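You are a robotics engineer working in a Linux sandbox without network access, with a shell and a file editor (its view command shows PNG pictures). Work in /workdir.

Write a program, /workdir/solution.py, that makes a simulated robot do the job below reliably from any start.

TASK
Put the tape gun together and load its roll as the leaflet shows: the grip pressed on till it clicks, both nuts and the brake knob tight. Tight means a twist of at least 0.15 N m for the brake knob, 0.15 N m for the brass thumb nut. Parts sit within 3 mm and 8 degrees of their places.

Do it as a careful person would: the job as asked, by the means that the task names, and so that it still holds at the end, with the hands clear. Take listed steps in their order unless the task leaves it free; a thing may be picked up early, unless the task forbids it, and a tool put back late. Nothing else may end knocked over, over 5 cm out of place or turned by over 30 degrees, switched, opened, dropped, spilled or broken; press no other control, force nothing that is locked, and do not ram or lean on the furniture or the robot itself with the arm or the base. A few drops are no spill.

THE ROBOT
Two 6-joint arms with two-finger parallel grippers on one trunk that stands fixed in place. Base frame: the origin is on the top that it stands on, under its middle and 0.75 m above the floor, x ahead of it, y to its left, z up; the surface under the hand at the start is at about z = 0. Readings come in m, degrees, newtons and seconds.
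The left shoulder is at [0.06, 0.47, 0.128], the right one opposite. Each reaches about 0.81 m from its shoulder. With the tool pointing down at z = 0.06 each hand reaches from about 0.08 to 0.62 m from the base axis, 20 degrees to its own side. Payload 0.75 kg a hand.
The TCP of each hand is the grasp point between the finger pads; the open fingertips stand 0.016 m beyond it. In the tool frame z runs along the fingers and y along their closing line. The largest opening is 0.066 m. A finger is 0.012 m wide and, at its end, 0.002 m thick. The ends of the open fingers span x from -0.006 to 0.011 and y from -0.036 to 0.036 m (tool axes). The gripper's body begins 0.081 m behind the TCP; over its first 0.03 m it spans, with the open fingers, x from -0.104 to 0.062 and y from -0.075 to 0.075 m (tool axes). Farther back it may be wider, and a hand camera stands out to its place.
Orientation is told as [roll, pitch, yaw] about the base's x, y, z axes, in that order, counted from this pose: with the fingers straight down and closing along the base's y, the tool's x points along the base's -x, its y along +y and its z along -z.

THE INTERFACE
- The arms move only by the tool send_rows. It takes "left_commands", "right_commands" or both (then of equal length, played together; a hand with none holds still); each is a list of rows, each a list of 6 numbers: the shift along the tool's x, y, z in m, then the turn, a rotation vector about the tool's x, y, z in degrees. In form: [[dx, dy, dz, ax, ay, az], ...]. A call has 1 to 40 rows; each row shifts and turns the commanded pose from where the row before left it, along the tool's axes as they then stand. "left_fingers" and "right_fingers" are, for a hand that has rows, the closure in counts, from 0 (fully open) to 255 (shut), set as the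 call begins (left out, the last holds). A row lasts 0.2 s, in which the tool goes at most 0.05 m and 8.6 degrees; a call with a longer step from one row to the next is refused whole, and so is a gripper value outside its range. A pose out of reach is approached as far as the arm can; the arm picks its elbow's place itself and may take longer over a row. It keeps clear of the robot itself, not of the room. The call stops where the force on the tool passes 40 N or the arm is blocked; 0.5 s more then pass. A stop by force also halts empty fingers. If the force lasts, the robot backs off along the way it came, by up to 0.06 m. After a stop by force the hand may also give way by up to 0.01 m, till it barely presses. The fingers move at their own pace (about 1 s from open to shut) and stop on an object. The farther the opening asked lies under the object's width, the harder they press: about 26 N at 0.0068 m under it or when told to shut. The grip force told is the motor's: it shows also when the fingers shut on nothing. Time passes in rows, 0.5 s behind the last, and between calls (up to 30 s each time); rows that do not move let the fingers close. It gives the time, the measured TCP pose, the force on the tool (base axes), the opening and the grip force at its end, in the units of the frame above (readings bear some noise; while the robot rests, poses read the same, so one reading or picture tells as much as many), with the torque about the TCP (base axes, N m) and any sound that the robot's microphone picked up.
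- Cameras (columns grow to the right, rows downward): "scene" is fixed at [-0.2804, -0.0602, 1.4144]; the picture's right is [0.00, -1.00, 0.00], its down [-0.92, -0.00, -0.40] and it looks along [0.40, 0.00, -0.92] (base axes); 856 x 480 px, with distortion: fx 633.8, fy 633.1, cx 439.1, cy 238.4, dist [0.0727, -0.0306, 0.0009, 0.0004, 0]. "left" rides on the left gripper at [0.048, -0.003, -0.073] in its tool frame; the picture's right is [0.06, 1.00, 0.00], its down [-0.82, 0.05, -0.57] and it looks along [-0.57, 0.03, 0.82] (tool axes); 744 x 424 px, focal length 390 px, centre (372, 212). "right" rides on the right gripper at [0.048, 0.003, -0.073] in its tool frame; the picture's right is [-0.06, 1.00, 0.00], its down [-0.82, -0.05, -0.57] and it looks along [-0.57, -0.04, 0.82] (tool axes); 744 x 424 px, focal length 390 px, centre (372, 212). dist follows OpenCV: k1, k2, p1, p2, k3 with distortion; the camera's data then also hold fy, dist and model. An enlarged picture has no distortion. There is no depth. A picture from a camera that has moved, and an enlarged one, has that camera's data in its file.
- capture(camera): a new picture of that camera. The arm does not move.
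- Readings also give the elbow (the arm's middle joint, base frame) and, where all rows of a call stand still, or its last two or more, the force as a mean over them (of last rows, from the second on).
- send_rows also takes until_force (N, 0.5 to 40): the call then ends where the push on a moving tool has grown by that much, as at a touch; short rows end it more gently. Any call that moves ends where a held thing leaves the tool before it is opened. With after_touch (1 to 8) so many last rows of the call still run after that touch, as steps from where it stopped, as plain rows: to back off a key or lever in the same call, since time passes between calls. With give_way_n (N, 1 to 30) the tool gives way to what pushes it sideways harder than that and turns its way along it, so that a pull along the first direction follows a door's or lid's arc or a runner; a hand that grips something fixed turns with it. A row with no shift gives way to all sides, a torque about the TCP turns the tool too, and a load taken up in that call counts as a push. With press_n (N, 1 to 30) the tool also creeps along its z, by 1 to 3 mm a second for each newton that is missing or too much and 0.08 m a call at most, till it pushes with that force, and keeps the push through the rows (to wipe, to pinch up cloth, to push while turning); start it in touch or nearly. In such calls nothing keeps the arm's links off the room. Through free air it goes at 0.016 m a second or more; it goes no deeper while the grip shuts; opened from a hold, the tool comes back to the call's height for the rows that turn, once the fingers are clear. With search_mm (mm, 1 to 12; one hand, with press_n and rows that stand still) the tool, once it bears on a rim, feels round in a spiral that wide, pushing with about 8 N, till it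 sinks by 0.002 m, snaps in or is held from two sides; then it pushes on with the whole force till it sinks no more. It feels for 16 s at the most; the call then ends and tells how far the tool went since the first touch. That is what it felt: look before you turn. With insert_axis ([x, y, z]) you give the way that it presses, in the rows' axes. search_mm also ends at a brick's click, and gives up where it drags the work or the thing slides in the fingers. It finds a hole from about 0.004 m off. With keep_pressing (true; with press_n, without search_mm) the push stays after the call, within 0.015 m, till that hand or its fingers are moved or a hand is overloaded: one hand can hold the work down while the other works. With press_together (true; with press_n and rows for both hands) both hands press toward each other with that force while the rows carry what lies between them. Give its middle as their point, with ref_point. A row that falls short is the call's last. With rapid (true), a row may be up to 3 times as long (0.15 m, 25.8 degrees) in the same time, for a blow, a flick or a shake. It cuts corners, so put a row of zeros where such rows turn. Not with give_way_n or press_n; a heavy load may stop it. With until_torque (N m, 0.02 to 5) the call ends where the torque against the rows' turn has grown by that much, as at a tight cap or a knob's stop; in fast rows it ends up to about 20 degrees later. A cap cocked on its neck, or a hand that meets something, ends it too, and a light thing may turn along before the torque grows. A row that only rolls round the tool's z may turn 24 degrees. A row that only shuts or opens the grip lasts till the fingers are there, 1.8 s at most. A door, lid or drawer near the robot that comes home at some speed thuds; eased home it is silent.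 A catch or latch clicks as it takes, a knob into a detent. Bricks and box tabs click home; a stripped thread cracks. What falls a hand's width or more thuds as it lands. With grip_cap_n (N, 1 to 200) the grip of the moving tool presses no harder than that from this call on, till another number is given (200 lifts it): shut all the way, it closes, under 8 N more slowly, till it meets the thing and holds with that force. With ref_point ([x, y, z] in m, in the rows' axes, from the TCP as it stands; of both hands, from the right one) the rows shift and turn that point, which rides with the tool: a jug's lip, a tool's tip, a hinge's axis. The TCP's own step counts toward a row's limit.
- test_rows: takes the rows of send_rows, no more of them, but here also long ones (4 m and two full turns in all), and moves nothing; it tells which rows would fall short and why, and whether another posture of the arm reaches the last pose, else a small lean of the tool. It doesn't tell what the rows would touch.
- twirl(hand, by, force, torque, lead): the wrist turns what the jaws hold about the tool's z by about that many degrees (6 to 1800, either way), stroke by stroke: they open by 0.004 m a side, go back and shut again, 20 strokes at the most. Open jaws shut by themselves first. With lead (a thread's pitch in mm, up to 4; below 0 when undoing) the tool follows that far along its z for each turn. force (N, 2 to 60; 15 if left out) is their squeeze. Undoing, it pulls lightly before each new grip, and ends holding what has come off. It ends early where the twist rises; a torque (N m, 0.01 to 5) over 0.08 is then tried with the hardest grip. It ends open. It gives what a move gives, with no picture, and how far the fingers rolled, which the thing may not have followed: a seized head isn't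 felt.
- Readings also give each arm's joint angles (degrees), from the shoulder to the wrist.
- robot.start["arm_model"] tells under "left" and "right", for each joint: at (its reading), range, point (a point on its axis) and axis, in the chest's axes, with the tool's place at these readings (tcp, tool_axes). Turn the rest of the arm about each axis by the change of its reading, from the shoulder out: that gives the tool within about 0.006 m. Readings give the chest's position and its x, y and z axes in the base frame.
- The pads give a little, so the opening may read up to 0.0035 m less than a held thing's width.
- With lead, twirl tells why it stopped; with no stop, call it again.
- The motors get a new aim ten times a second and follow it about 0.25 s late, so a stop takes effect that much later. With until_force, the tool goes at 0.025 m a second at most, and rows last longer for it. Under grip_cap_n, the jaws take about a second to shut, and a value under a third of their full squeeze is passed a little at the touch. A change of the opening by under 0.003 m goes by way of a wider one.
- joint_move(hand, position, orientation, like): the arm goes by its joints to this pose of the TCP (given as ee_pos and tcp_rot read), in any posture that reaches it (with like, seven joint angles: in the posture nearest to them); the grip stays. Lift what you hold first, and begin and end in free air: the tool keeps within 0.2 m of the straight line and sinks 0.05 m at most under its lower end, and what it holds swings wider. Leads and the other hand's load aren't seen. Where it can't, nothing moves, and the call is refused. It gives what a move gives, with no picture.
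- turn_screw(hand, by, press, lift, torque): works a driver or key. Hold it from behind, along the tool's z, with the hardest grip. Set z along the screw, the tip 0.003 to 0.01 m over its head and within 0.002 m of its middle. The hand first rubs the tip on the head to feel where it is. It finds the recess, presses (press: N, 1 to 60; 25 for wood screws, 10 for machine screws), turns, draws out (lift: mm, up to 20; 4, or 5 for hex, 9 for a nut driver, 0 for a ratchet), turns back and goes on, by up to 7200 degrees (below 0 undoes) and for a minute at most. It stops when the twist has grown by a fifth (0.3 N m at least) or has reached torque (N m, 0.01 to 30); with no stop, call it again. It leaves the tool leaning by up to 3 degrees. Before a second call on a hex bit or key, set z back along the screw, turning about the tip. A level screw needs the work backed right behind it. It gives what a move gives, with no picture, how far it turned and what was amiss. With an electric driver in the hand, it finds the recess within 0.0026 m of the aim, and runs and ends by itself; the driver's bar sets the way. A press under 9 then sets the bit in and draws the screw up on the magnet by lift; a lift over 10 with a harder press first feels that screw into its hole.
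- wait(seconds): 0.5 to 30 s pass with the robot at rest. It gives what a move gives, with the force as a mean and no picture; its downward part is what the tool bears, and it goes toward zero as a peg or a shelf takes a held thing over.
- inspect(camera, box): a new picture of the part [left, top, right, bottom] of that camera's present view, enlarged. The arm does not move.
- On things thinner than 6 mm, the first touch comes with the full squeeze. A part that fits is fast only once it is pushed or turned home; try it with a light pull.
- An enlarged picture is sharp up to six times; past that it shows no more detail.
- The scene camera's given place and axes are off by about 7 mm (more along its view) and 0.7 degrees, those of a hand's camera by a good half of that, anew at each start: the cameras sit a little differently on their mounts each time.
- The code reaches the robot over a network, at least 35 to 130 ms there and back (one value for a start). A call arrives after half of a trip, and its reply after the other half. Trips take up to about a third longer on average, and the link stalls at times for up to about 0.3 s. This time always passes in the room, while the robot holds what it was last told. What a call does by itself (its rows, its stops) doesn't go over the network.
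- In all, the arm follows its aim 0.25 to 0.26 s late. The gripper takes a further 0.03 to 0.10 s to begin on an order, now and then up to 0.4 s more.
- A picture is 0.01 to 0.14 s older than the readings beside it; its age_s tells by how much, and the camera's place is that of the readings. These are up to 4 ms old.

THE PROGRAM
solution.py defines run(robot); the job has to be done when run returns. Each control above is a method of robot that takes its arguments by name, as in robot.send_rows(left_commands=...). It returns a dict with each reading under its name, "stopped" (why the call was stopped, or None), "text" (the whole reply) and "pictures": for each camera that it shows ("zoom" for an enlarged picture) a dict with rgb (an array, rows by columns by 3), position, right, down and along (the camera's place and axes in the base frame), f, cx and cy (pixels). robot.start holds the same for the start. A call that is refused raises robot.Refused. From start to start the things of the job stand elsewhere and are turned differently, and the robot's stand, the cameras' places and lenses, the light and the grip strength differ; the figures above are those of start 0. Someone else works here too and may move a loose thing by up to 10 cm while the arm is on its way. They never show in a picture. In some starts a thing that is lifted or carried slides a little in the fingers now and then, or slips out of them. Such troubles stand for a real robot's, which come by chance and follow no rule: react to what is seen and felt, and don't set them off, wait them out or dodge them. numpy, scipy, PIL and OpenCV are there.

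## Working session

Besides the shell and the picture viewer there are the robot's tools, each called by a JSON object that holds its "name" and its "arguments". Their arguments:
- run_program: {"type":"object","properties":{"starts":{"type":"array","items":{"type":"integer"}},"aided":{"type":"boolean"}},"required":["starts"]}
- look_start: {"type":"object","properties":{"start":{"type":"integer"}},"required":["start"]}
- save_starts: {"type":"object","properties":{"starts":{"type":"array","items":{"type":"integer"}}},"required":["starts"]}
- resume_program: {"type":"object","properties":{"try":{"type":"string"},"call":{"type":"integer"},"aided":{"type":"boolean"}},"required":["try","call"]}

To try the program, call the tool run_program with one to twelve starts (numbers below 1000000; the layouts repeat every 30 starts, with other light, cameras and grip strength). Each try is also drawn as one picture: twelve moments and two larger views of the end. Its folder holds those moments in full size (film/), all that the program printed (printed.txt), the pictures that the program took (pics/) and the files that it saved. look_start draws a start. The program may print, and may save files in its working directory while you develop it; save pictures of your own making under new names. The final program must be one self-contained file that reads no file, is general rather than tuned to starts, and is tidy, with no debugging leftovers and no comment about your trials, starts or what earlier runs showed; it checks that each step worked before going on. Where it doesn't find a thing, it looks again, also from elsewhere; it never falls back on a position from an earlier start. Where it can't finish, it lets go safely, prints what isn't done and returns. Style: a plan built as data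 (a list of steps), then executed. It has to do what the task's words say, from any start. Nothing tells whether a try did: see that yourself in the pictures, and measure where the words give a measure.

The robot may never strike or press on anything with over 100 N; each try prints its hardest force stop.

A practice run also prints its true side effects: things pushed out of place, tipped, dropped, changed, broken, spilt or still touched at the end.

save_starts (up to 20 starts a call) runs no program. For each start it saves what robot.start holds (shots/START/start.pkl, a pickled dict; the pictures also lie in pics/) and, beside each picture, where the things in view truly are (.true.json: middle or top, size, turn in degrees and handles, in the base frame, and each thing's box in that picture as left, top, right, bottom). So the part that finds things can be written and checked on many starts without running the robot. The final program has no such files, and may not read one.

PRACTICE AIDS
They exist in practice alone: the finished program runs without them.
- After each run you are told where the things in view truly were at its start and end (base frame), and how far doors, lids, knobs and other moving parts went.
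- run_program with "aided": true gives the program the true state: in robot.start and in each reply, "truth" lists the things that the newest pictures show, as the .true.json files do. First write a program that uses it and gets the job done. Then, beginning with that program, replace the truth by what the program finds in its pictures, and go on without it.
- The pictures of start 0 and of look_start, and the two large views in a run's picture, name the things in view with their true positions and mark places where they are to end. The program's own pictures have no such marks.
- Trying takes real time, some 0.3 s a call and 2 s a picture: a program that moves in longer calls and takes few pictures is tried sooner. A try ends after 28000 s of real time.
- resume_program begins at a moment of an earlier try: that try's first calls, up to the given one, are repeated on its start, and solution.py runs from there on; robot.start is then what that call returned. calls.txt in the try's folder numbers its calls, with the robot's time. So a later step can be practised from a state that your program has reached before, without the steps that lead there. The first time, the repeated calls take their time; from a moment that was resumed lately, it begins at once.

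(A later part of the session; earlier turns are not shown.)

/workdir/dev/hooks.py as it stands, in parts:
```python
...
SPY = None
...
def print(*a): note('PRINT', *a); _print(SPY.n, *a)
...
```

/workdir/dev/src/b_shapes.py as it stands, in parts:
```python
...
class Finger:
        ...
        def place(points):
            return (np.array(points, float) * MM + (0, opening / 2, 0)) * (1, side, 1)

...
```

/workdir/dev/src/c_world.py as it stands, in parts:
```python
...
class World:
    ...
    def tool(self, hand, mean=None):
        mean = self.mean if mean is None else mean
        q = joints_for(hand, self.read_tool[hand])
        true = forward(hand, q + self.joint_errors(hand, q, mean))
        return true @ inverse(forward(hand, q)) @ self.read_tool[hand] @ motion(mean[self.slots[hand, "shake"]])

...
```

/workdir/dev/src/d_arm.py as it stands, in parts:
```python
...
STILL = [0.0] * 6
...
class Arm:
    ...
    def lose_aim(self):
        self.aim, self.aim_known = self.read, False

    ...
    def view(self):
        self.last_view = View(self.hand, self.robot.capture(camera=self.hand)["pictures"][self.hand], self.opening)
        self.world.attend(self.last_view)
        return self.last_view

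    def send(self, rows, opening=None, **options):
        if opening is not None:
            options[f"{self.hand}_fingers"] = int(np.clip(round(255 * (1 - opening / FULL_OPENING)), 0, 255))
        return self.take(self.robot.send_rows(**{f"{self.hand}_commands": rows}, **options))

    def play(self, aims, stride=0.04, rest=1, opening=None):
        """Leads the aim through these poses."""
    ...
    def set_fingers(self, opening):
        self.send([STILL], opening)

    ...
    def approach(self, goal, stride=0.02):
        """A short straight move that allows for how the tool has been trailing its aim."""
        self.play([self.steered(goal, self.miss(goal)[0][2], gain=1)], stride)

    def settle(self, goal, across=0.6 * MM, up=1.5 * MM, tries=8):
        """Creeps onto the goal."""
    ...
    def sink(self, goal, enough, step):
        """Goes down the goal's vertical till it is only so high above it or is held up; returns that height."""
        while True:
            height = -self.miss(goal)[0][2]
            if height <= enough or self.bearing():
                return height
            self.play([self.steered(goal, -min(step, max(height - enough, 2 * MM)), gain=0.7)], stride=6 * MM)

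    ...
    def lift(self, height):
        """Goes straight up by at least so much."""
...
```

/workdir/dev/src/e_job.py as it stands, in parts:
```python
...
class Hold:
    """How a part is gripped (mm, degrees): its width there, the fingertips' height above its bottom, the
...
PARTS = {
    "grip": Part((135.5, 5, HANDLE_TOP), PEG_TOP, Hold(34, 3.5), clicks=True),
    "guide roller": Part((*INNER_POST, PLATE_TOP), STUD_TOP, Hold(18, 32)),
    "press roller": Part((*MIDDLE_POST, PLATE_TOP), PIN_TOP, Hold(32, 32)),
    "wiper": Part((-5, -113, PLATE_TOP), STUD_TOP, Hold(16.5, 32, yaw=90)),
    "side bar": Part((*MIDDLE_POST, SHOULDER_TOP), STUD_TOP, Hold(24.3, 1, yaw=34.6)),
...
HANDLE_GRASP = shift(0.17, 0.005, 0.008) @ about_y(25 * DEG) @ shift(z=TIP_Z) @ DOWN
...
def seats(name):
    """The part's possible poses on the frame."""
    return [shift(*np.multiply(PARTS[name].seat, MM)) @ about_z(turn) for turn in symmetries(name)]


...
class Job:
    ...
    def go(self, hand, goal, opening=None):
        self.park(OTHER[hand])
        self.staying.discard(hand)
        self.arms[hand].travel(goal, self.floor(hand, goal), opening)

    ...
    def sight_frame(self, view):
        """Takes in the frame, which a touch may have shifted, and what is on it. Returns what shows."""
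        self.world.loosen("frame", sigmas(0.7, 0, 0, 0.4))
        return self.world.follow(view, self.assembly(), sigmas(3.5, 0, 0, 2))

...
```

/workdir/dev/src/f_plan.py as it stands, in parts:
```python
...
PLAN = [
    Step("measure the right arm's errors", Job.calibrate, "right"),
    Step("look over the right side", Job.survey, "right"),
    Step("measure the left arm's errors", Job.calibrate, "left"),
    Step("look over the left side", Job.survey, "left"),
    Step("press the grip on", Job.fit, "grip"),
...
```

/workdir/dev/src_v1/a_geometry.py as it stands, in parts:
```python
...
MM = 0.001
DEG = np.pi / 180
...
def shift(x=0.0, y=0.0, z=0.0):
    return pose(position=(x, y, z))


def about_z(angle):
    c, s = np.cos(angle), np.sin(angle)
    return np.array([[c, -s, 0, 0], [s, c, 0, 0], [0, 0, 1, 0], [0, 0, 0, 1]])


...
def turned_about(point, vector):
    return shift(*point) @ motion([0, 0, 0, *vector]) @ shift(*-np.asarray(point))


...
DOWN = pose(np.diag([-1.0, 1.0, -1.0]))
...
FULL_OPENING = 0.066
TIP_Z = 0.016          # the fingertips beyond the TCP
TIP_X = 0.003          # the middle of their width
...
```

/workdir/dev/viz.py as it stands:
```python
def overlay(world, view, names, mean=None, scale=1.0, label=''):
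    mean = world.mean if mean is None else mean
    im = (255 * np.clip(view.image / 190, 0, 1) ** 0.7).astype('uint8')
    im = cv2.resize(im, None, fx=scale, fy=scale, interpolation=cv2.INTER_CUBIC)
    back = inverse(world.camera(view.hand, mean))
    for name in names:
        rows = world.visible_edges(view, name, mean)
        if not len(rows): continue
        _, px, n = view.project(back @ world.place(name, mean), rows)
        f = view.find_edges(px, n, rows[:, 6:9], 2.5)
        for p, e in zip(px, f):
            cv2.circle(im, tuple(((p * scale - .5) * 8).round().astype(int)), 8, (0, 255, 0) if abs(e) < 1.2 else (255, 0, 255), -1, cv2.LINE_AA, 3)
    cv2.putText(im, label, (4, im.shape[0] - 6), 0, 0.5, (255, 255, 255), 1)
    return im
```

```bash
cd /workdir; sed -n 300,600p dev/src/e_job.py; cat dev/src/f_plan.py; cat dev/hooks.py dev/build.py dev/ov.py
```

```text
            raise self.lose(name, "is not where it was")
        arm.settle(goal(), across=0.8 * MM, up=1.2 * MM)
        arm.set_fingers(0)
        if not self.grips(hand, name):
            raise self.lose(name, "was missed by the fingers")
        self.origin.setdefault(name, levelled(world.place(name)))
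        local = inverse(arm.tool()) @ world.place(name)
        local = shift(y=-moved(local, np.array([*hold.spot, hold.tips]) * MM)[1]) @ local
        world.put(name, hand, local, doubt(name, 0.8, 0.8, 1.2, 2))
        arm.lift(0.025)
        self.sight_load(hand, name)

    def grips(self, hand, name):
        return abs(self.arms[hand].opening / MM + 1.5 - PARTS[name].hold.width) < 3.5

    def sight_load(self, hand, name):
        """Looks how the part lies in the fingers, and returns the picture."""
        view = self.arms[hand].view()
        self.world.loosen(name, doubt(name, 0.3, 0.3, 0.5, 0.3))
        if not (self.grips(hand, name) and self.world.follow(view, [name], doubt(name, 3, 3, 6, 3))):
            raise Trouble(f"the {name} has slipped in the fingers")
        return view

    def release(self, hand, name, parent):
        world, arm = self.world, self.arms[hand]
        place = inverse(world.place(parent)) @ world.place(name)
        arm.play([shift(z=max(0, arm.push() - 5 * MM)) @ arm.aim])
        arm.set_fingers(arm.opening + 10 * MM)
        world.put(name, parent, place, doubt(name, 1, 1.5, 1, 1))
        arm.lift(above_tips(name) + 0.02)
        arm.set_fingers(FULL_OPENING)

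    def set_down(self, hand, name, ends):
        """Stands the held part on the bench."""
        arm, grasp = self.arms[hand], inverse(self.world.local(name))
        goal = ends[self.best_end(hand, name, grasp, ends, 0.02)[1]] @ grasp
        self.go(hand, shift(z=0.025) @ goal)
        arm.approach(shift(z=0.012) @ goal)
        arm.sink(goal, -2 * MM, 4 * MM)
        self.release(hand, name, None)

    def fetch(self, name):
        """Gets the part into a hand that reaches its seat, if need be by way of the table between the arms."""
        if name not in self.world.things:
            self.search(name)
        ends, rise = [self.world.place("frame") @ seat for seat in seats(name)], PARTS[name].drop() + 0.02
        cost, *way = self.best_grip(name, ends, rise)
        if cost == np.inf:
            spare = self.spare_places(name)
            cost, *way = self.best_grip(name, spare, 0.02)
            if cost < np.inf:
                self.pick(name, *way)
                self.set_down(way[0], name, spare)
                cost, *way = self.best_grip(name, ends, rise)
        if cost == np.inf:
            raise Trouble(f"no hand can take the {name} to its seat")
        self.pick(name, *way)
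        return way[0]

    # ---- putting a part on

    def vantage(self, hand, goal):
        """A pose near the goal from which the frame shows past the fingers and their load."""
        world, arm, options = self.world, self.arms[hand], []
        for back in (0, 0.025, 0.05, 0.075, 0.1):
            tool = goal @ shift(x=back)
            tool = at_height(tool, max(tool[2, 3], self.floor(hand, tool, goal) + 0.01)) if back else tool
            if within_reach(hand, tool, elbow=25) or not back:
                world.read_tool[hand] = world.reading_for(hand, tool)
                edges = sum(world.visible_edges(arm.last_view, name, world.mean)[:, 9].sum() for name in self.assembly())
                world.read_tool[hand] = arm.read
                options.append((min(edges, 90) - 300 * back, tool))
        return max(options, key=lambda option: option[0])[1]

    def thread_on(self, hand, name, seat):
        """Brings the held part over its post and lowers it a little way onto it."""
        world, arm, drop = self.world, self.arms[hand], PARTS[name].drop()
        started = drop - (2 * MM if PARTS[name].pitch else min(5 * MM, drop / 2))

        def goal(rise=0.0):
            return shift(z=rise) @ world.place("frame") @ seat @ inverse(world.local(name))

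        for _ in range(4):
            self.go(hand, self.vantage(hand, goal(drop + 0.03)))
            if not self.sight_frame(self.sight_load(hand, name)):
                raise Trouble("the frame is not where it was")
            if distance(arm.tool(), goal()) > 0.012:
                arm.approach(at_height(goal(), max(arm.tool()[2, 3], goal(drop + 0.025)[2, 3])))
            arm.approach(goal(drop + 0.012))
            self.sight_frame(self.sight_load(hand, name))
            arm.approach(goal(drop + 0.005))
            arm.settle(goal(drop + 0.004), across=0.5 * MM, up=2.2 * MM)
            if arm.sink(goal(), started, 3 * MM) <= started + 0.7 * MM:
                return
            arm.lift(0.012)
        raise Trouble(f"the {name} does not go onto its post")

    def lower(self, hand, name, seat):
        """Takes the part down its post, easing it past a shoulder. Returns its height above the seat."""
        arm, part = self.arms[hand], PARTS[name]
        goal = self.world.place("frame") @ seat @ inverse(self.world.local(name))
        height = arm.sink(goal, 0.5 * MM, 2 * MM if part.pitch else 10 * MM)
        for _ in range(3):
            if height > 2.5 * MM and not (part.pitch or part.clicks):
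                arm.shake(arm.steered(goal, max(0, arm.push())))
                height = arm.sink(goal, 0.5 * MM, 6 * MM)
        return height

    def press_home(self, hand, name):
        arm = self.arms[hand]
        for force in (15, 25):
            if not arm.sounds:
                arm.send([STILL] * 8, press_n=force)
                arm.lose_aim()
        if not arm.sounds:
            raise Trouble(f"the {name} does not click")

    def fit(self, name):
        """Puts a part on the frame; one with a thread is only started on it."""
        world, part = self.world, PARTS[name]
        if name in self.assembly():
            if self.shows_in_place("left", name):
                return
            self.lose(name, "is off its seat")
        hand = self.fetch(name)
        arm, ends = self.arms[hand], [world.place("frame") @ seat for seat in seats(name)]
        seat = seats(name)[self.best_end(hand, name, inverse(world.local(name)), ends, part.drop() + 0.015)[1]]
        arm.sounds.clear()
        self.thread_on(hand, name, seat)
        height = self.lower(hand, name, seat)
        if part.clicks:
            self.press_home(hand, name)
        if part.pitch:
            seat = shift(z=height) @ seat @ about_z(-arm.roll(STROKE_END - arm.wrist()))
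        self.release(hand, name, "frame")
        world.put(name, "frame", seat, doubt(name, 0.6, 2, 1, 3))
        if not self.shows_in_place(hand, name):
            raise Trouble(f"the {name} is not on its seat")

    # ---- tightening

    def hold_frame(self):
        """The right hand takes the handle's end, leaning away from the posts, and stays there."""
        arm = self.arms["right"]

        def goal(rise=0.0):
            return shift(z=rise) @ self.world.place("frame") @ HANDLE_GRASP

        self.go("right", goal(0.06), FULL_OPENING)
        if not self.sight_frame(arm.view()):
            raise Trouble("the frame is not where it was")
        arm.approach(goal(0.03))
        arm.sink(goal(), 6 * MM, 8 * MM)
        self.sight_frame(arm.view())
        arm.settle(goal(), across=1 * MM, up=2 * MM)
        arm.set_fingers(0)
        if not self.grips("right", "grip"):
            raise Trouble("the handle was missed by the fingers")
        self.staying.add("right")

    def over(self, name, yaw, rise=0.0):
        """The tool's pose for turning a part, or so far above it."""
        return upright(self.world.place(name)[:3, 3], yaw) @ shift(z=PARTS[name].hold.tips * MM + TIP_Z + rise) @ DOWN

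    def take_anew(self, name, wrist):
        """The left hand lets go of the part, turns to about this angle of the wrist and grips it again."""
        world, arm, hold = self.world, self.arms["left"], PARTS[name].hold
        arm.set_fingers((hold.width + 13) * MM)
        world.loosen(name, doubt(name, 0.1, 0.7, 0.2, 3))
        self.sight_frame(arm.view())
        angle = wrist - arm.wrist()
        if name in PERIOD:
            angle += wrapped(heading(arm.tool()) - angle - heading(world.place(name)) - hold.yaw * DEG, PERIOD[name] * DEG)
        arm.roll(angle)
        arm.settle(self.over(name, heading(arm.tool())), across=1.1 * MM, up=1.5 * MM, tries=6)
        arm.set_fingers(0)
        if not self.grips("left", name):
            raise Trouble(f"the {name} was missed by the fingers")

    def turn(self, name, angle, **options):
        """Turns the gripped part down its thread; tells whether the whole turn was made."""
        world = self.world
        turned = self.arms["left"].roll(angle, stride=8.5 * DEG, **options)
        parent, base = world.things[name]
        world.things[name] = parent, shift(z=-turned / (2 * np.pi) * PARTS[name].pitch * MM) @ base @ about_z(-turned)
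        return turned == angle

    def snug_up(self, name, friction):
        """Turns in small steps till the twist is ample or the fingers slip. Returns the greatest twist."""
        most = 0.0
        for _ in range(14):
            self.turn(name, 3 * DEG)
            twist = self.arms["left"].twist() - friction
            most = max(most, twist)
            if twist > 1.5 * TIGHT or twist < most - 0.07:
                break
        return most

    def screw_down(self, name):
        arm, free_twists = self.arms["left"], [0.05]
        for _ in range(round(PARTS[name].drop() / MM / PARTS[name].pitch * 1.3) + 4):
            self.take_anew(name, -135 * DEG)
            if self.turn(name, STROKE_END - arm.wrist(), until_torque=0.8 * TIGHT):
                free_twists.append(arm.twist())
                continue
            for _ in range(3):
                self.take_anew(name, -40 * DEG)
                twist = self.snug_up(name, np.median(free_twists))
                if twist > 1.2 * TIGHT:
                    return
                if twist < 0.5 * TIGHT:
                    break
        raise Trouble(f"the {name} does not come tight")

    def tighten(self, name):
        """The left hand screws a part down while the right one keeps the frame from turning along."""
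        left, right = self.arms["left"], self.arms["right"]
        self.hold_frame()
        self.go("left", self.over(name, -20 * DEG, 0.045), FULL_OPENING)
        if name not in self.sight_frame(left.view()):
            raise Trouble(f"the {name} does not show on its thread")
        left.set_fingers((PARTS[name].hold.width + 13) * MM)
        left.approach(self.over(name, -20 * DEG, above_tips(name) + 0.008))
        left.sink(self.over(name, -20 * DEG), 4 * MM, 6 * MM)
        self.screw_down(name)
        self.clear_hands()
        self.world.loosen(name, doubt(name, 0.1, 1, 0.2, 10))
        if not self.shows_in_place("left", name, screwed_down=True):
            raise Trouble(f"the {name} is not down on its seat")

    # ---- winding up

    def clear_hands(self):
        """Gets both hands empty and up; a part that is still held is set down first."""
        for hand in ("left", "right"):
            arm = self.arms[hand]
            for name in self.held_by(hand):
                if arm.opening < 3 * MM:
                    self.lose(name, "has slipped out")
                else:
                    self.set_down(hand, name, self.spare_places(name))
            if arm.read[2, 3] < 0.16:
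                arm.set_fingers(arm.opening + 12 * MM)
                arm.lift(0.04)
                arm.set_fingers(FULL_OPENING)
                self.staying.discard(hand)

    def recover(self):
        self.clear_hands()
        if "frame" in self.world.things:
            self.locate_frame()

    def inspect(self, hand):
        """Looks the finished tape gun over."""
        shown = set()
        for view in self.views(hand, self.frame_middle() + (0, 0, 0.04), ((0.24, 0, 15), (0.24, -50, 10))):
            shown.update(self.sight_frame(view))
        wrong = [name for name in PARTS if name in shown and not self.in_place(name, screwed_down=True)]
        if wrong or "frame" not in shown:
            raise Trouble(f"not in place: {', '.join(wrong) or 'frame'}")

    def withdraw(self):
        self.clear_hands()
        for hand in HANDS:
            self.park(hand)
# ------------------------------------------------------------------- plan

@dataclass
class Step:
    title: str
    action: object
    subject: str


PLAN = [
    Step("measure the right arm's errors", Job.calibrate, "right"),
    Step("look over the right side", Job.survey, "right"),
    Step("measure the left arm's errors", Job.calibrate, "left"),
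    Step("look over the left side", Job.survey, "left"),
    Step("press the grip on", Job.fit, "grip"),
    Step("put the guide roller on", Job.fit, "guide roller"),
    Step("put the press roller on", Job.fit, "press roller"),
    Step("put the wiper on", Job.fit, "wiper"),
    Step("put the side bar on", Job.fit, "side bar"),
    Step("start the first nut", Job.fit, "first nut"),
    Step("tighten the first nut", Job.tighten, "first nut"),
    Step("start the second nut", Job.fit, "second nut"),
    Step("tighten the second nut", Job.tighten, "second nut"),
    Step("put the brake washer on", Job.fit, "washer"),
    Step("put the hub on", Job.fit, "hub"),
    Step("load the roll", Job.fit, "roll"),
    Step("put the retaining disc on", Job.fit, "disc"),
    Step("put the brake spring on", Job.fit, "spring"),
    Step("start the brake knob", Job.fit, "knob"),
    Step("tighten the brake knob", Job.tighten, "knob"),
    Step("look the tape gun over", Job.inspect, "left"),
]
TRIES = 6


def carry_out(job, step, troubles):
    """Tries a step till it works; tells whether it did."""
    for attempt in range(TRIES):
        try:
            if attempt:
                job.recover()
            step.action(job, step.subject)
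            return True
        except troubles as trouble:
            print(f"{step.title}: {trouble}")
    return False


def run(robot):
    job, troubles, remaining = Job(robot), (Trouble, robot.Refused), list(PLAN)
    while remaining and carry_out(job, remaining[0], troubles):
        remaining.pop(0)
    try:
        job.withdraw()
    except troubles as trouble:
        print(f"withdrawing the hands: {trouble}")
    print("Not done: " + "; ".join(step.title for step in remaining) if remaining else "The tape gun is together.")

# ======== development harness
import pickle, os, time, traceback
np.set_printoptions(precision=1, suppress=True, linewidth=200)
TRUE = {'tape gun frame': ('frame', (-77, 54)), 'red grip shell': ('grip', (0, 0)), 'white guide roller': ('guide roller', (0, 0)), 'black press roller': ('press roller', (0, 0)), 'yellow tape wiper': ('wiper', (11, 0)), 'blue side bar': ('side bar', (5, -10)), 'brass thumb nut': ('nut', (0, 0)), 'green brake washer': ('washer', (0, 0)), 'orange roll hub': ('hub', (0, 0)), 'brown tape roll': ('roll', (0, 0)), 'white retaining disc': ('disc', (0, 0)), 'brake spring': ('spring', (0, 0)), 'brake knob': ('knob', (0, 0))}
class Spy:
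    def __init__(s, robot): s.r = robot; s.start = robot.start; s.Refused = robot.Refused; s.n = 0; s.t = 0; s.truth = None; s.log = open('log.txt', 'w', buffering=1); os.makedirs('ov', exist_ok=True)
    def __getattr__(s, name):
        def call(**k):
            s.n += 1; r = getattr(s.r, name)(**k); s.t = r.get('time', s.t)
            if name in ('capture', 'inspect'): s.truth = r.get('truth')
            if r.get('stopped') or 'heard' in r.get('text', '') or 'sound' in r.get('text', ''): note('  !', name, r.get('stopped'), [l for l in r['text'].split('\n') if 'heard' in l or 'sound' in l])
            return r
        return call
SPY = None
import re
def note(*a): _print(re.sub(r'(?<=\S)  +', ' ', ' '.join(map(str, [SPY.n, '%.0fs' % SPY.t, *a]))).replace('[ ', '[').replace(' ]', ']').replace("'", ''), file=SPY.log)
def truth_of(world, name):
    c = [t for t in SPY.truth or [] if t['name'] in TRUE and TRUE[t['name']][0] == kind_of(name)]
    if not c or name not in world.things: return ''
    P = world.place(name); t = min(c, key=lambda t: np.linalg.norm(np.array(t['centre'][:2]) - P[:2, 3])); o = TRUE[t['name']][1]
    T = upright((*t['centre'][:2], t['foot_top_z'][0]), t['yaw'] * DEG) @ shift(o[0] * MM, o[1] * MM)
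    return f" est-true {(P[:3, 3] - T[:3, 3]) / MM} tilt est {lean(P) / DEG:.1f} true {t.get('tilt')} yaw {t['yaw']}"
def wrap(cls, name, after):
    f = getattr(cls, name)
    def g(self, *a, **k):
        r = f(self, *a, **k); after(self, r, *a, **k); return r
    setattr(cls, name, g)
LAST = {}
def keep_fit(self, r, view, names, *a, **k): LAST.update({n: '%.2f/%d' % (r.agreeing[n] / max(r.visible[n], 1), r.agreeing[n]) for n in names}); LAST['fits'] = LAST.get('fits', 0) + 1
wrap(World, 'fit', keep_fit)
def snap(self, view, names, label):
    names = [n for n in names if n in self.things or n in HANDS]
    cv2.imwrite(f'ov/{SPY.n:04d}_{label}.jpg', overlay(self, view, names, label=f'{SPY.n} {label}')[..., ::-1], [1, 88])
_accept = World.accept
def accept(self, view, fit, share):
    names = list(fit.visible); r = _accept(self, view, fit, share)
    note('  track', view.hand, 'fits', LAST.pop('fits', 0), ', '.join('%s%s %.2f/%d' % ('' if n in r else '~', n, fit.agreeing[n] / max(fit.visible[n], 1), fit.agreeing[n]) for n in names if fit.visible[n] >= 10 or n == names[0]))
    for n in dict.fromkeys([names[0], names[-1]]):
        if n in self.things:
            L = self.local(n); note('      ', n, 'in', self.parent(n), L[:3, 3] / MM, 'tiltxy', L[:2, 2] / DEG, 'yaw %.1f' % (heading(L) / DEG), truth_of(self, n))
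    snap(self, view, names + [n for n in self.things if self.parent(n) == view.hand and n not in names], 'track')
    return r
World.accept = accept
def after_find(self, r, view, name, *a, **k):
    if r: self.fit(view, [name], 3)
    note('  discover', view.hand, name, r, LAST.get(name), self.place(name)[:3, 3] / MM if r else '', truth_of(self, name) if r else ''); LAST.pop('fits', 0)
    snap(self, view, [name], 'find_' + name.replace(' ', ''))
wrap(World, 'discover', after_find)
wrap(World, 'find', lambda self, r, *a, **k: r or note('  find FAILED'))
wrap(Arm, 'roll', lambda self, r, angle, *a, **k: note('  roll %.0f of %.0f wrist %.0f twist %.2f' % (r / DEG, angle / DEG, self.wrist() / DEG, self.twist()), 'F', np.array(self.reply[self.hand + '_ft_force']), 'w', round(self.opening / MM, 1)))
wrap(Job, 'snug_up', lambda self, r, name, friction: (note('SNUG', name, 'net %.2f friction %.2f' % (r, friction)), REPORT.append('%s twist %.2f' % (name, r))))
wrap(Job, 'lower', lambda self, r, hand, name, seat: note('LOWERED', name, 'height %.1f' % (r / MM)))
wrap(Arm, 'shake', lambda self, r, aim: VERBOSE and note('  shake'))
REPORT = []
def arm_state(self, goal):
    o, t = self.miss(goal); return f"miss {o / MM} turn {t / DEG} push {self.push() / MM:.1f} aside {(self.aim - self.read)[:2, 3] / MM} w {self.opening / MM:.1f} F {np.array(self.reply[self.hand + '_ft_force'])}"
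for _n in ('settle', 'sink', 'approach'): wrap(Arm, _n, lambda self, r, goal, *a, _n=_n, **k: note('  ' + _n, arm_state(self, goal)))
_steered = Arm.steered
def steered(self, goal, *a, **k):
    if VERBOSE: note('        .', arm_state(self, goal))
    return _steered(self, goal, *a, **k)
Arm.steered = steered
wrap(Arm, 'set_fingers', lambda self, r, w: note('  fingers', round(w / MM, 1), '->', round(self.opening / MM, 1), self.reply[self.hand + '_finger_force']))
wrap(Arm, 'lift', lambda self, r, h: note('  lift', round(h / MM), 'z', round(self.read[2, 3] / MM, 1), 'push', round(self.push() / MM, 1)))
wrap(Arm, 'travel', lambda self, r, goal, floor, *a: note('  travel', self.hand, goal[:3, 3] / MM, 'yaw %.0f floor %.0f' % (heading(goal) / DEG, floor / MM), 'miss', self.miss(goal)[0] / MM))
def cal(self, r, hand): note('CAL', hand, np.round(self.world.mean[self.world.slots[hand, 'joints']] / DEG, 2).tolist(), np.round(self.world.mean[self.world.slots[hand, 'mount']] / sigmas(1, 1, 1, 1), 2).tolist())
wrap(Job, 'calibrate', cal)
def dump(job, label):
    pickle.dump((vars(job.world), {h: (a.aim, a.aim_known) for h, a in job.arms.items()}, {k: v for k, v in vars(job).items() if k not in ('robot', 'world', 'arms')}, SPY.n), open(f'state_{label}.pkl', 'wb'))
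def restore(robot, path):
    w, aims, rest, n = pickle.load(open(path, 'rb')); job = Job.__new__(Job); job.world = World(); vars(job.world).update(w); vars(job).update(rest); job.arms = {}; SPY.n = n
    reply = robot.wait(seconds=0.5)
    for h in HANDS:
        a = job.arms[h] = Arm.__new__(Arm); a.robot, a.world, a.hand, a.sounds = robot, job.world, h, []; a.take(reply); a.aim, a.aim_known = aims[h]
    return job
_print = print
def print(*a): note('PRINT', *a); _print(SPY.n, *a)
def run(robot):
    global SPY
    SPY = robot = Spy(robot)
    try:
        job = restore(robot, RESUME) if RESUME else Job(robot)
        for k, step in enumerate(PLAN):
            if k in STEPS:
                dump(job, k); note('STEP', k, step.title)
                if not carry_out(job, step, (Trouble, robot.Refused)): print('GAVE UP at', k, step.title); break
        else: dump(job, max(STEPS) + 1); print('done, t %.0f' % SPY.t, *REPORT)
        cal(job, 0, 'left'); cal(job, 0, 'right')
        if WITHDRAW: job.withdraw()
    except Exception:
        note(traceback.format_exc()); _print(traceback.format_exc()[-700:])
"""build.py final | build.py dev 'STEPS=range(3); RESUME=None'"""
import glob, sys
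src = ''.join(open(f).read().rstrip('\n') + '\n\n\n' for f in sorted(glob.glob('/workdir/dev/src/*.py'))).rstrip('\n') + '\n'
if sys.argv[1] == 'dev':
    src += '\nSTEPS=range(21); RESUME=None; VERBOSE=False; WITHDRAW=True\n' + (sys.argv[2] if len(sys.argv) > 2 else '') + '\n' + open('/workdir/dev/viz.py').read() + open('/workdir/dev/hooks.py').read()
compile(src, 'solution.py', 'exec'); open('/workdir/solution.py', 'w').write(src); print(len(src.split('\n')), 'lines')
"""ov.py run pattern... -> /tmp/s.png"""
import sys, glob, cv2
sys.path.insert(0,'/workdir/dev'); from sheet import sheet
run=sys.argv[1]; scale=float(sys.argv[2]); fs=[]
for a in sys.argv[3:]:
    if ':' in a: run,a=a.split(':')
    d=glob.glob(f'/workdir/runs/{run}*')[0]
    fs+=sorted(glob.glob(f'{d}/ov/{int(a):04d}_*'))[-1:] if a.isdigit() else sorted(glob.glob(f'{d}/ov/*{a}*'))
print(len(fs)); sheet([cv2.imread(f)[...,::-1] for f in fs],max(1,min(len(fs),int(1600/(744*scale)))),gamma=1,scale=scale)
```

```bash
cd /workdir/runs; for s in 24 1 5 15; do echo == $s; grep -n "heard" 017_start$s/log.txt; done; echo; awk '$1>=437 && $1<=470' 017_start24/log.txt | cut -c1-220
```

```text
== 24
134:103 184s ! send_rows None [heard: snap]
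419:446 652s ! send_rows None [heard: pop]
== 1
126:97 197s ! send_rows None [heard: snap]
439:439 733s ! send_rows stopped in row 15 (left hand): the torque grew by the amount asked; the commanded pose is now the measured one [heard: pop]
== 5
103:64 131s ! send_rows None [heard: snap]
== 15
105:71 141s ! send_rows None [heard: snap]

437 640s track right fits 2 frame 1.00/22, grip 1.00/75, side bar 0.90/26, first nut 0.81/50
437 640s frame in None [366.1 90.5 -0.] tiltxy [0. -0.] yaw -98.7 est-true [2.7 0.9 -0.] tilt est 0.0 true 0 yaw -99.0
437 640s first nut in frame [74.8 -71.4 69.] tiltxy [-0.4 0.] yaw -166.5 est-true [3.2 0.3 0.] tilt est 0.4 true 0 yaw -160.0
437 640s STEP 10 tighten the first nut
438 644s travel right [344.3 -85. 82.5] yaw -99 floor 107 miss [2. 1.1 1.]
439 644s track right fits 2 ~frame 0.00/0, grip 1.00/57
439 644s frame in None [365.4 90. 0.] tiltxy [0. -0.] yaw -98.8 est-true [2. 0.4 0.] tilt est 0.0 true 0 yaw -99.0
439 644s first nut in frame [74.8 -71.4 69.] tiltxy [-0.4 0.] yaw -166.5 est-true [2.4 0. 0.] tilt est 0.4 true 0 yaw -160.0
440 646s approach miss [-0.4 -0.2 0.1] turn [-0. -0.4 -0.1] push -1.1 aside [1.5 0.9] w 66.0 F [0.5 0.2 1.5]
443 649s sink miss [-0.7 0.4 -5.8] turn [-0.1 -0.3 0.2] push -1.1 aside [-0.7 1.] w 66.0 F [0.3 0.4 2.4]
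444 649s track right fits 2 ~frame 0.00/0, grip 0.96/44
444 649s frame in None [365.2 90.1 0.] tiltxy [0. -0.] yaw -98.7 est-true [1.8 0.5 0.] tilt est 0.0 true 0 yaw -99.0
444 649s first nut in frame [74.8 -71.4 69.] tiltxy [-0.4 0.] yaw -166.5 est-true [2.3 0. 0.] tilt est 0.4 true 0 yaw -160.0
445 650s settle miss [-0.3 0.8 -1.7] turn [0. -0.3 0.2] push -1.7 aside [-0.8 1.7] w 66.0 F [0.5 0.5 1.1]
446 652s ! send_rows None [heard: pop]
446 652s fingers 0.0 -> 33.5 33.0
447 655s travel left [283.3 27. 133.5] yaw -20 floor 107 miss [-1.9 -2.5 6.5]
448 655s track left fits 2 frame 1.00/53, grip 1.00/69, wiper 1.00/22, side bar 0.69/20, first nut 0.87/54
448 655s frame in None [366. 90.5 0.] tiltxy [0. -0.] yaw -98.4 est-true [1.6 0.9 0.] tilt est 0.0 true 0 yaw -99.0
448 655s first nut in frame [75. -71.6 68.4] tiltxy [-0.4 -0.3] yaw -166.5 est-true [3.3 0.8 -0.6] tilt est 0.5 true 0 yaw -160.0
449 656s fingers 37.0 -> 37.0 0.1
450 658s approach miss [0.3 1.1 -5.] turn [0. 0.1 0.1] push -1.4 aside [-1.3 -1.1] w 37.0 F [0.7 -0.5 1.]
453 661s sink miss [1.1 0.7 -3.] turn [0.1 -0. -0.1] push -2.2 aside [1.3 0.2] w 37.0 F [-0.1 -1.7 2.1]
454 662s fingers 37.0 -> 37.0 0.0
455 662s track left fits 2 frame 1.00/40, grip 1.00/45, ~guide roller 1.00/14, wiper 0.93/36, side bar 0.68/23, first nut 0.89/55
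455 662s frame in None [366.2 90.8 0.] tiltxy [0. -0.] yaw -98.3 est-true [1.8 1.2 0.] tilt est 0.0 true 0 yaw -99.0
455 662s first nut in frame [75. -71.7 68.8] tiltxy [-0.6 -0.4] yaw -166.5 est-true [3.4 1. -0.2] tilt est 0.7 true 0 yaw -160.0
456 664s roll -89 of -89 wrist -135 twist 0.00 F [1.1 -1.8 1.9] w 37.0
456 664s settle miss [0.5 0.3 1.3] turn [0.1 -0.1 -0.] push -6.1 aside [0.6 -0.4] w 37.0 F [1.1 -1.8 1.9]
457 665s fingers 0.0 -> 22.2 32.7
458 673s roll 285 of 285 wrist 150 twist 0.04 F [0.7 -0.9 5.7] w 22.2
459 675s fingers 37.0 -> 37.2 0.0
460 675s track left fits 2 frame 0.89/27, guide roller 1.00/32, press roller 0.91/28, side bar 0.91/69, first nut 0.85/53
460 675s frame in None [366.3 91.1 0.] tiltxy [0. -0.] yaw -98.3 est-true [3. 1.5 0.] tilt est 0.0 true 0 yaw -99.0
460 675s first nut in frame [74.7 -71.8 67.9] tiltxy [0.5 -0.3] yaw -91.5 est-true [3.5 0.6 -0.1] tilt est 0.6 true 0 yaw -83.0
461 678s roll -285 of -285 wrist -135 twist 0.01 F [1.3 -0.1 0.7] w 37.2
461 678s settle miss [0.6 0. 1.4] turn [-0.3 -0.1 -0.] push -7.1 aside [0.6 -1.2] w 37.2 F [1.3 -0.1 0.7]
462 680s fingers 0.0 -> 22.8 33.0
463 687s roll 285 of 285 wrist 150 twist 0.02 F [-0.6 1.3 0.6] w 22.8
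464 688s fingers 37.0 -> 36.9 0.2
465 688s track left fits 2 frame 0.91/27, guide roller 1.00/33, press roller 0.91/28, side bar 0.90/68, first nut 0.79/49
465 688s frame in None [366.8 91.5 0.] tiltxy [0. -0.] yaw -98.3 est-true [3.4 1.9 0.] tilt est 0.0 true 0 yaw -99.0
465 688s first nut in frame [74.7 -72.1 67.] tiltxy [0.5 0.4] yaw -16.5 est-true [3.7 0.9 0.1] tilt est 0.7 true 0 yaw -7.0
466 692s roll -285 of -285 wrist -135 twist 0.01 F [0. -1.1 -0.4] w 36.9
468 696s settle miss [0.2 -0. 0.8] turn [-0.2 -0.5 -0.2] push -10.7 aside [1.2 -1.5] w 36.9 F [-0.4 0.8 -0.7]
469 696s fingers 0.0 -> 22.2 33.0
470 704s roll 285 of 285 wrist 150 twist 0.03 F [-1. -0.3 -0.1] w 22.2
```

```bash
cd /workdir/runs; cat 017_start24/printed.txt | head -60; ls 017_start24 017_start24/film
```

```text
896 put the brake spring on: the spring is not where it was
914 put the brake spring on: the spring is not where it was
933 put the brake spring on: the spring is not where it was
1142 tighten the brake knob: the knob is not down on its seat
1191 tighten the brake knob: the knob is not down on its seat
1245 tighten the brake knob: the knob is not down on its seat
1301 tighten the brake knob: the knob is not down on its seat
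1353 tighten the brake knob: the knob is not down on its seat
1403 tighten the brake knob: the knob is not down on its seat
1403 GAVE UP at 19 tighten the brake knob
017_start24:
calls.txt
film
film.png
log.txt
ov
pics
printed.txt
solution.py
state_0.pkl
state_1.pkl
state_10.pkl
state_11.pkl
state_12.pkl
state_13.pkl
state_14.pkl
state_15.pkl
state_16.pkl
state_17.pkl
state_18.pkl
state_19.pkl
state_2.pkl
state_3.pkl
state_4.pkl
state_5.pkl
state_6.pkl
state_7.pkl
state_8.pkl
state_9.pkl

017_start24/film:
00_0s.png
01_78s.png
02_132s.png
03_209s.png
04_323s.png
05_493s.png
06_805s.png
07_1004s.png
08_1239s.png
09_1526s.png
10_1877s.png
11_2202s.png
```

```bash
cd /workdir/runs; ls 017_start24/pics | head; ls 017_start24/pics | wc -l; sed -n 440,450p 017_start24/calls.txt | cut -c1-300; echo; awk '$1>=60 && $1<=110' 017_start24/log.txt | cut -c1-200
```

```text
000_left.json
000_left.png
000_right.json
000_right.png
000_scene.json
000_scene.png
006_right.json
006_right.png
009_right.json
009_right.png
446
440 645.5 s send_rows
441 646.6 s send_rows
442 647.8 s send_rows
443 649.0 s send_rows
444 649.0 s capture
445 650.2 s send_rows
446 651.6 s send_rows
447 654.9 s send_rows
448 655.0 s capture
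449 656.5 s send_rows
450 657.7 s send_rows

61 127s settle miss [0.4 0.2 1.5] turn [0.3 -0.1 -0.1] push -9.1 aside [0.7 2.3] w 33.1 F [0.1 -0.9 0.1]
65 130s sink miss [-0.2 -0.8 -6.8] turn [-0.4 0.3 -0.1] push -1.3 aside [0. -0.3] w 33.1 F [1.1 1.6 11.8]
66 132s lift 12 z 58.1 push -23.4
67 134s travel right [357.3 1.4 116.3] yaw -100 floor 106 miss [-0.7 1.2 4.2]
68 134s track right fits 14 grip 0.70/42
68 134s grip in right [1.3 -0.6 23.] tiltxy [2.1 -0.7] yaw -0.8 est-true [3. -0.6 -1.8] tilt est 3.7 true 1 yaw -100.0
68 134s track right fits 1 frame 0.97/41
68 134s frame in None [367.2 86.6 0.] tiltxy [0. -0.] yaw -99.9 est-true [3.6 0.1 0.] tilt est 0.0 true 0 yaw -100.0
69 137s approach miss [2.9 -1.1 18.4] turn [2.2 -1.2 -0.2] push -22.6 aside [2.1 0.1] w 33.1 F [3.7 4.4 -0.3]
70 138s approach miss [0.4 2.6 0.6] turn [-0.4 -0.2 0.1] push -23.2 aside [2.6 2.7] w 33.1 F [2.6 5.9 -0.9]
71 138s track right fits 1 grip 0.82/50
71 138s grip in right [0.7 -0.1 21.] tiltxy [-1.7 -0.2] yaw 0.2 est-true [3.2 -0.6 2.] tilt est 4.3 true 3 yaw -101.0
71 138s track right fits 1 ~frame 1.00/2
71 138s frame in None [367.2 86.6 0.] tiltxy [0. -0.] yaw -99.9 est-true [3.6 0.1 0.] tilt est 0.0 true 0 yaw -100.0
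72 139s approach miss [-1.6 1.4 -18.5] turn [-1.9 1.3 -0.1] push -4.7 aside [0.9 4.1] w 33.1 F [-2.9 -4.1 -2.1]
80 157s settle miss [0.4 0.7 2.5] turn [0.1 -0.3 -0.] push -11.1 aside [1.3 2.8] w 33.1 F [-0.6 -0.4 -0.5]
86 163s sink miss [-0.6 -0.7 -7.] turn [-0.5 0.3 -0.2] push 3.6 aside [-0.1 0.6] w 33.1 F [-0.4 -1.2 10.1]
87 164s lift 12 z 59.9 push -21.8
88 167s travel right [357.5 1.4 116.3] yaw -100 floor 106 miss [-2. 2.6 5.3]
89 167s track right fits 14 grip 0.70/42
89 167s grip in right [1.5 -0.7 23.4] tiltxy [2.6 -0.5] yaw -0.9 est-true [2.9 -1.1 -2.2] tilt est 5.1 true 2 yaw -100.0
89 167s track right fits 1 frame 0.98/41
89 167s frame in None [367.1 86.7 0.] tiltxy [0. -0.] yaw -99.9 est-true [3.5 0.2 0.] tilt est 0.0 true 0 yaw -100.0
90 169s approach miss [3.2 -1.3 18.6] turn [1.7 -1. 0.1] push -23.9 aside [1.2 1.3] w 33.1 F [3.1 5.5 -0.6]
91 170s approach miss [0.4 -0.5 -5.7] turn [-0.3 0.1 0.2] push -18.2 aside [1.6 0.7] w 33.1 F [2.8 3.6 0.2]
92 170s track right fits 1 grip 0.82/49
92 170s grip in right [0.8 -0.2 21.1] tiltxy [-1.8 0.1] yaw 0.2 est-true [3.3 -0.6 2.1] tilt est 4.7 true 4 yaw -101.0
92 170s track right fits 1 ~frame 1.00/6
92 170s frame in None [367.1 86.7 0.] tiltxy [0. -0.] yaw -99.9 est-true [3.5 0.2 0.] tilt est 0.0 true 0 yaw -100.0
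93 172s approach miss [-1.3 1.8 -12.5] turn [-1.5 0.9 -0.2] push -5.7 aside [0.3 2.5] w 33.1 F [-2.8 -3.9 -0.6]
96 177s settle miss [0.2 0.4 -0.4] turn [0.3 0. -0.2] push -4.7 aside [0.2 2.4] w 33.1 F [-1.6 -3.8 -0.8]
101 182s sink miss [-0.2 -0. -1.5] turn [0.1 0.1 -0.2] push -2.3 aside [0.4 1.5] w 33.1 F [-0.6 -0.4 0.4]
103 184s ! send_rows None [heard: snap]
103 184s sink miss [-0.4 -0.6 1.1] turn [-0.1 0.1 -0.4] push -0.9 aside [-0.3 0.6] w 33.1 F [0.1 0.2 4.2]
103 184s LOWERED grip height -1.1
105 187s fingers 43.1 -> 43.1 0.1
107 190s lift 32 z 70.5 push -27.1
108 191s fingers 66.0 -> 66.0 0.1
109 191s track right fits 2 ~frame 0.00/0, grip 0.97/62
109 191s frame in None [367.5 88.2 0.] tiltxy [0. -0.] yaw -99.5 est-true [4.2 -1.4 0.] tilt est 0.0 true 0 yaw -99.0
109 191s grip in frame [135. 5.1 15.6] tiltxy [1. 0.2] yaw 0.1 est-true [3.3 -0.8 -0.4] tilt est 1.1 true 0 yaw -100.0
109 191s STEP 5 put the guide roller on
110 194s travel right [379.2 -246.7 114.2] yaw -90 floor 85 miss [-0.7 -0. 12.]
```

View /workdir/runs/017_start24/film.png

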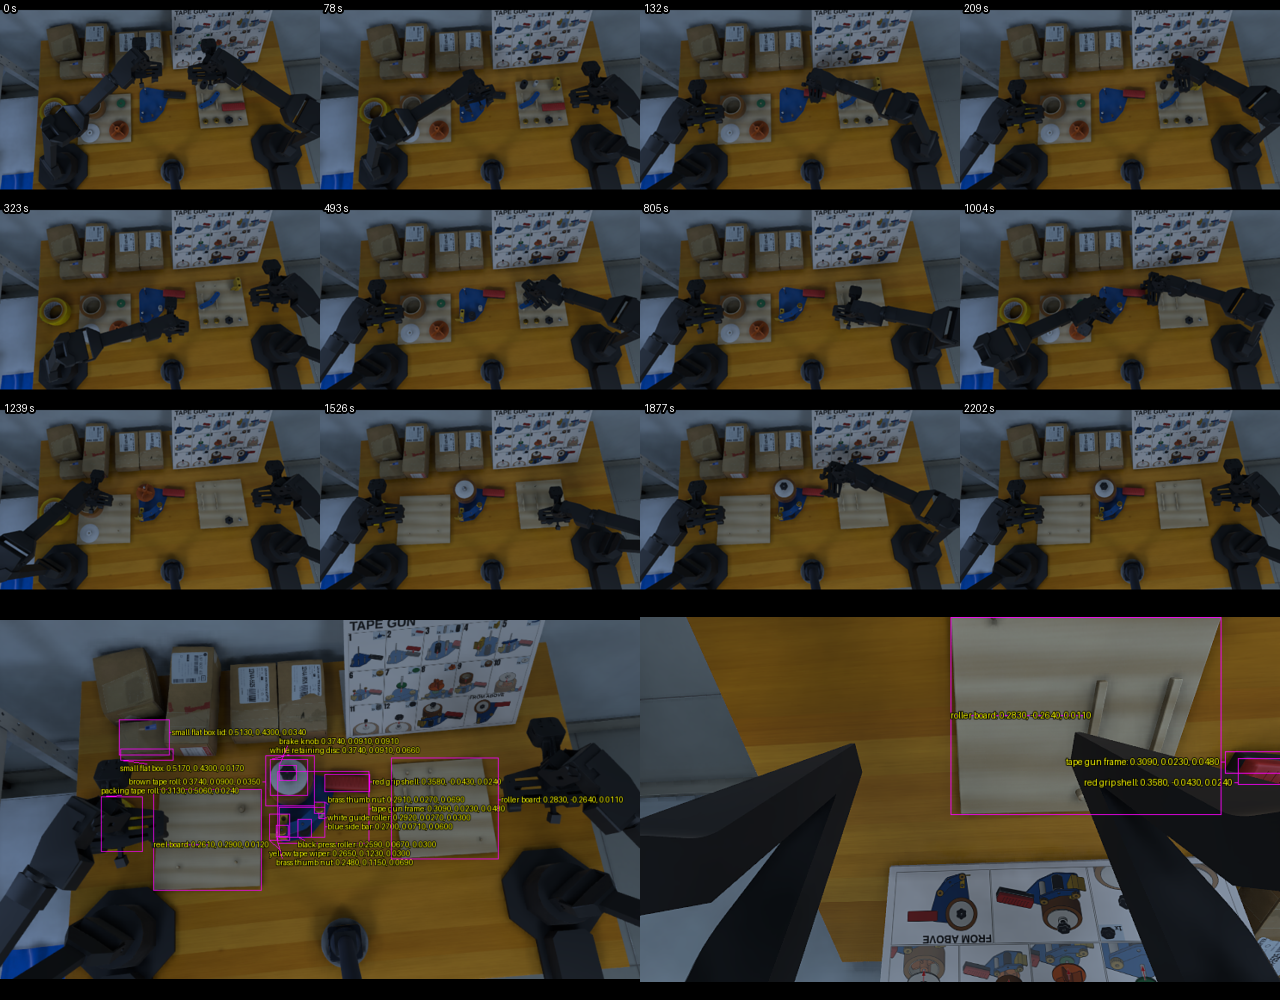

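```bash
cd /workdir; python3 - <<'E'
import re
h=open('dev/hooks.py').read()
h=h.replace("        for k, step in enumerate(PLAN):\n","        if 'custom' in globals(): return custom(job)\n        for k, step in enumerate(PLAN):\n")
open('dev/hooks.py','w').write(h)
b=open('dev/build.py').read()
b=b.replace("+ open('/workdir/dev/hooks.py').read()","+ open('/workdir/dev/hooks.py').read() + (open(sys.argv[3]).read() if len(sys.argv) > 3 else '')")
open('dev/build.py','w').write(b)
E
mkdir -p dev/x; cat > dev/x/pop.py <<'E'

def st(arm, label):
    r = arm.reply; h = arm.hand
    print(label, 'w %.1f' % (arm.opening / MM), 'ff', r[h + '_finger_force'], 'F', r[h + '_ft_force'], 'z %.1f' % (arm.tool()[2, 3] / MM), arm.sounds); arm.sounds.clear()
def custom(job):
    arm = job.arms['right']; world = job.world
    def goal(rise=0.0): return shift(z=rise) @ world.place("frame") @ HANDLE_GRASP
    job.go("right", goal(0.06), FULL_OPENING); job.sight_frame(arm.view())
    arm.approach(goal(0.03)); arm.sink(goal(), 6 * MM, 8 * MM); job.sight_frame(arm.view())
    arm.settle(goal(), across=1 * MM, up=2 * MM)
    for cap in (4, 8, 12, 16, 20, 26, 200):
        arm.send([STILL] * 8, 0, grip_cap_n=cap); st(arm, 'cap %d' % cap)
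    for k in range(3):
        arm.set_fingers(FULL_OPENING); st(arm, 'open')
        arm.set_fingers(0); st(arm, 'shut')
    for v in ((0, 0, 4), (0, 0, -4), (0, 0, 8), (0, 0, -8)):
        base = arm.aim
        arm.play([turned_about(base[:3, 3], np.array(v) * DEG) @ base]); st(arm, 'turn %s' % (v,)); arm.play([base])
    arm.set_fingers(FULL_OPENING); arm.lift(0.04); job.sight_frame(arm.view())
    top = lambda rise: shift(z=rise) @ world.place('frame') @ shift(0.1355, 0.005, 0.032 + TIP_Z) @ about_z(0) @ DOWN @ shift(x=-TIP_X)
    job.go('right', top(0.03), 0.01); arm.approach(top(0.01)); arm.sink(top(0), -2 * MM, 3 * MM); st(arm, 'on top')
    for f in (5, 10, 20):
        arm.send([STILL] * 8, press_n=f); arm.lose_aim(); st(arm, 'press %d' % f)
    arm.lift(0.03)
    hold = PARTS['grip'].hold
    g = lambda rise: shift(z=rise) @ world.place('frame') @ seats('grip')[0] @ Hold(34, 7).tool()
    job.go('right', g(0.05), FULL_OPENING); job.sight_frame(arm.view()); arm.approach(g(0.02)); arm.sink(g(0), 4 * MM, 6 * MM); arm.settle(g(0)); arm.set_fingers(0); st(arm, 'gripped shell')
    for k in range(6):
        arm.play([shift(z=0.007) @ arm.aim]); st(arm, 'up')
    arm.view(); print([(t['name'], t['foot_top_z'], t.get('tilt')) for t in SPY.truth if t['name'] in ('tape gun frame', 'red grip shell')])
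    arm.sink(g(0), -1 * MM, 4 * MM); st(arm, 'down')
    for f in (10, 20):
        arm.send([STILL] * 8, press_n=f); arm.lose_aim(); st(arm, 'press %d' % f)
E
python3 dev/build.py dev 'RESUME="/workdir/runs/017_start24/state_10.pkl"' dev/x/pop.py
```

```text
1668 lines
```

{"name": "resume_program", "arguments": {"try": "017_start24", "call": 437, "aided": true}}

```text
start 24: the program ran to its end; ended at 770 s after 91 calls; force stops 0; side effects: gun grip is still touched; picture: runs/018_start24/film.png
truly, at the start (base frame, m): tape gun frame middle [0.297, 0.02, 0.048], turned -100.0 degrees; green brake washer middle [0.325, 0.208, 0.018], turned -93.0 degrees; orange roll hub middle [0.201, 0.224, 0.035], turned -93.0 degrees; brown tape roll middle [0.318, 0.334, 0.032], turned -93.0 degrees; white retaining disc middle [0.201, 0.354, 0.013], turned -93.0 degrees; brake spring middle [0.2, -0.336, 0.014], turned -91.0 degrees; black press roller middle [0.375, -0.189, 0.034], turned -91.0 degrees; white guide roller middle [0.374, -0.244, 0.034], turned -91.0 degrees; yellow tape wiper middle [0.365, -0.333, 0.034], turned -91.0 degrees; blue side bar middle [0.301, -0.208, 0.019], turned -91.0 degrees; brake knob middle [0.199, -0.283, 0.016], turned -91.0 degrees; brass thumb nut middle [0.203, -0.176, 0.015], turned -91.0 degrees; brass thumb nut middle [0.202, -0.226, 0.015], turned -91.0 degrees; red grip shell middle [0.259, -0.314, 0.016], turned -91.0 degrees; roller board middle [0.286, -0.262, 0.011], turned -91.0 degrees; gashed adapter box lid middle [0.586, 0.049, 0.048], turned to -0.0 degrees (shut 0.0, open 170.0)
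truly, at the end (base frame, m): tape gun frame middle [0.299, 0.024, 0.048], turned -98.0 degrees; green brake washer middle [0.325, 0.208, 0.018], turned -93.0 degrees; orange roll hub middle [0.201, 0.224, 0.035], turned -93.0 degrees; brown tape roll middle [0.318, 0.334, 0.032], turned -93.0 degrees; white retaining disc middle [0.201, 0.354, 0.013], turned -93.0 degrees; brake spring middle [0.198, -0.336, 0.014], turned -91.0 degrees; black press roller middle [0.249, 0.068, 0.03], turned -26.0 degrees; white guide roller middle [0.282, 0.028, 0.03], turned -16.0 degrees; yellow tape wiper middle [0.254, 0.123, 0.03], turned -98.0 degrees; blue side bar middle [0.26, 0.072, 0.06], turned -98.0 degrees; brake knob middle [0.197, -0.283, 0.016], turned -91.0 degrees; brass thumb nut middle [0.202, -0.176, 0.015], turned -91.0 degrees; brass thumb nut middle [0.282, 0.028, 0.075], turned -159.0 degrees; red grip shell middle [0.349, -0.042, 0.024], turned -98.0 degrees; roller board middle [0.285, -0.263, 0.011], turned -91.0 degrees; reel board middle [0.264, 0.286, 0.012], turned -93.0 degrees
truly, parts that move: gashed adapter box lid turns from 0 (shut) to 170 (open) degrees: -0 at the start, -0 to -0 on the way, -0 at the end
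454 cap 4 w 34.1 ff 3.4 F [0.7, 2.2, -2.9] z 22.3 []
455 cap 8 w 33.9 ff 9.7 F [-0.1, -0.2, -0.2] z 22.6 ['heard: pop']
456 cap 12 w 33.9 ff 9.7 F [1.4, 2.2, -0.7] z 22.8 []
457 cap 16 w 33.8 ff 16.2 F [0.7, 1.0, -0.1] z 23.3 []
458 cap 20 w 33.8 ff 19.2 F [0.8, 0.9, 0.0] z 23.4 []
459 cap 26 w 33.8 ff 19.5 F [0.7, 1.5, 0.0] z 23.6 []
460 cap 200 w 33.5 ff 32.4 F [-0.5, -0.5, 0.2] z 23.7 []
461 open w 65.6 ff 0.0 F [0.3, 0.2, -0.7] z 24.4 []
462 shut w 33.5 ff 33.3 F [-0.8, -0.4, 0.1] z 24.3 []
463 open w 65.6 ff 0.3 F [0.1, -0.8, -1.7] z 24.6 []
464 shut w 33.5 ff 33.2 F [1.4, 1.1, -0.1] z 24.7 []
465 open w 65.6 ff 0.1 F [0.8, 0.6, -0.9] z 24.8 []
466 shut w 33.5 ff 33.0 F [1.0, 1.4, -0.1] z 24.8 []
467 turn (0, 0, 4) w 33.5 ff 33.3 F [-1.7, -0.9, -0.4] z 25.9 []
469 turn (0, 0, -4) w 33.5 ff 33.0 F [0.5, 2.8, 2.6] z 24.9 []
471 turn (0, 0, 8) w 33.5 ff 32.8 F [-0.8, -2.2, -2.3] z 30.6 []
473 turn (0, 0, -8) w 33.5 ff 33.2 F [2.2, 1.9, 2.3] z 25.0 []
484 on top w 9.8 ff 0.2 F [-0.4, -1.3, 9.6] z 47.6 ['heard: snap']
485 press 5 w 9.8 ff 0.3 F [-0.7, -2.6, 6.9] z 47.6 []
486 press 10 w 9.8 ff 0.4 F [-1.5, -3.5, 10.4] z 47.6 []
487 press 20 w 9.8 ff 0.1 F [-2.9, -4.8, 21.3] z 47.4 []
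506 gripped shell w 33.1 ff 33.2 F [-2.2, -2.6, 0.1] z 38.6 []
507 up w 33.1 ff 33.2 F [-2.8, -2.6, -4.7] z 41.4 []
508 up w 33.1 ff 32.4 F [-2.0, -3.5, -4.1] z 45.0 []
509 up w 33.1 ff 32.7 F [-0.8, -1.6, -5.5] z 47.9 []
510 up w 33.2 ff 33.0 F [-2.0, -1.6, -5.7] z 52.6 []
511 up w 33.2 ff 33.0 F [-0.6, -1.3, -5.8] z 54.5 []
512 up w 33.2 ff 33.4 F [-0.7, -0.7, -6.4] z 60.9 []
513 [('tape gun frame', [-0.002, 0.125], 8), ('red grip shell', [0.031, 0.061], 8)]
526 down w 33.1 ff 32.6 F [1.1, 2.5, 11.6] z 38.4 []
527 press 10 w 33.1 ff 32.5 F [1.0, 2.5, 10.0] z 38.4 []
528 press 20 w 33.1 ff 32.6 F [-1.9, -3.8, 20.2] z 38.4 []
```

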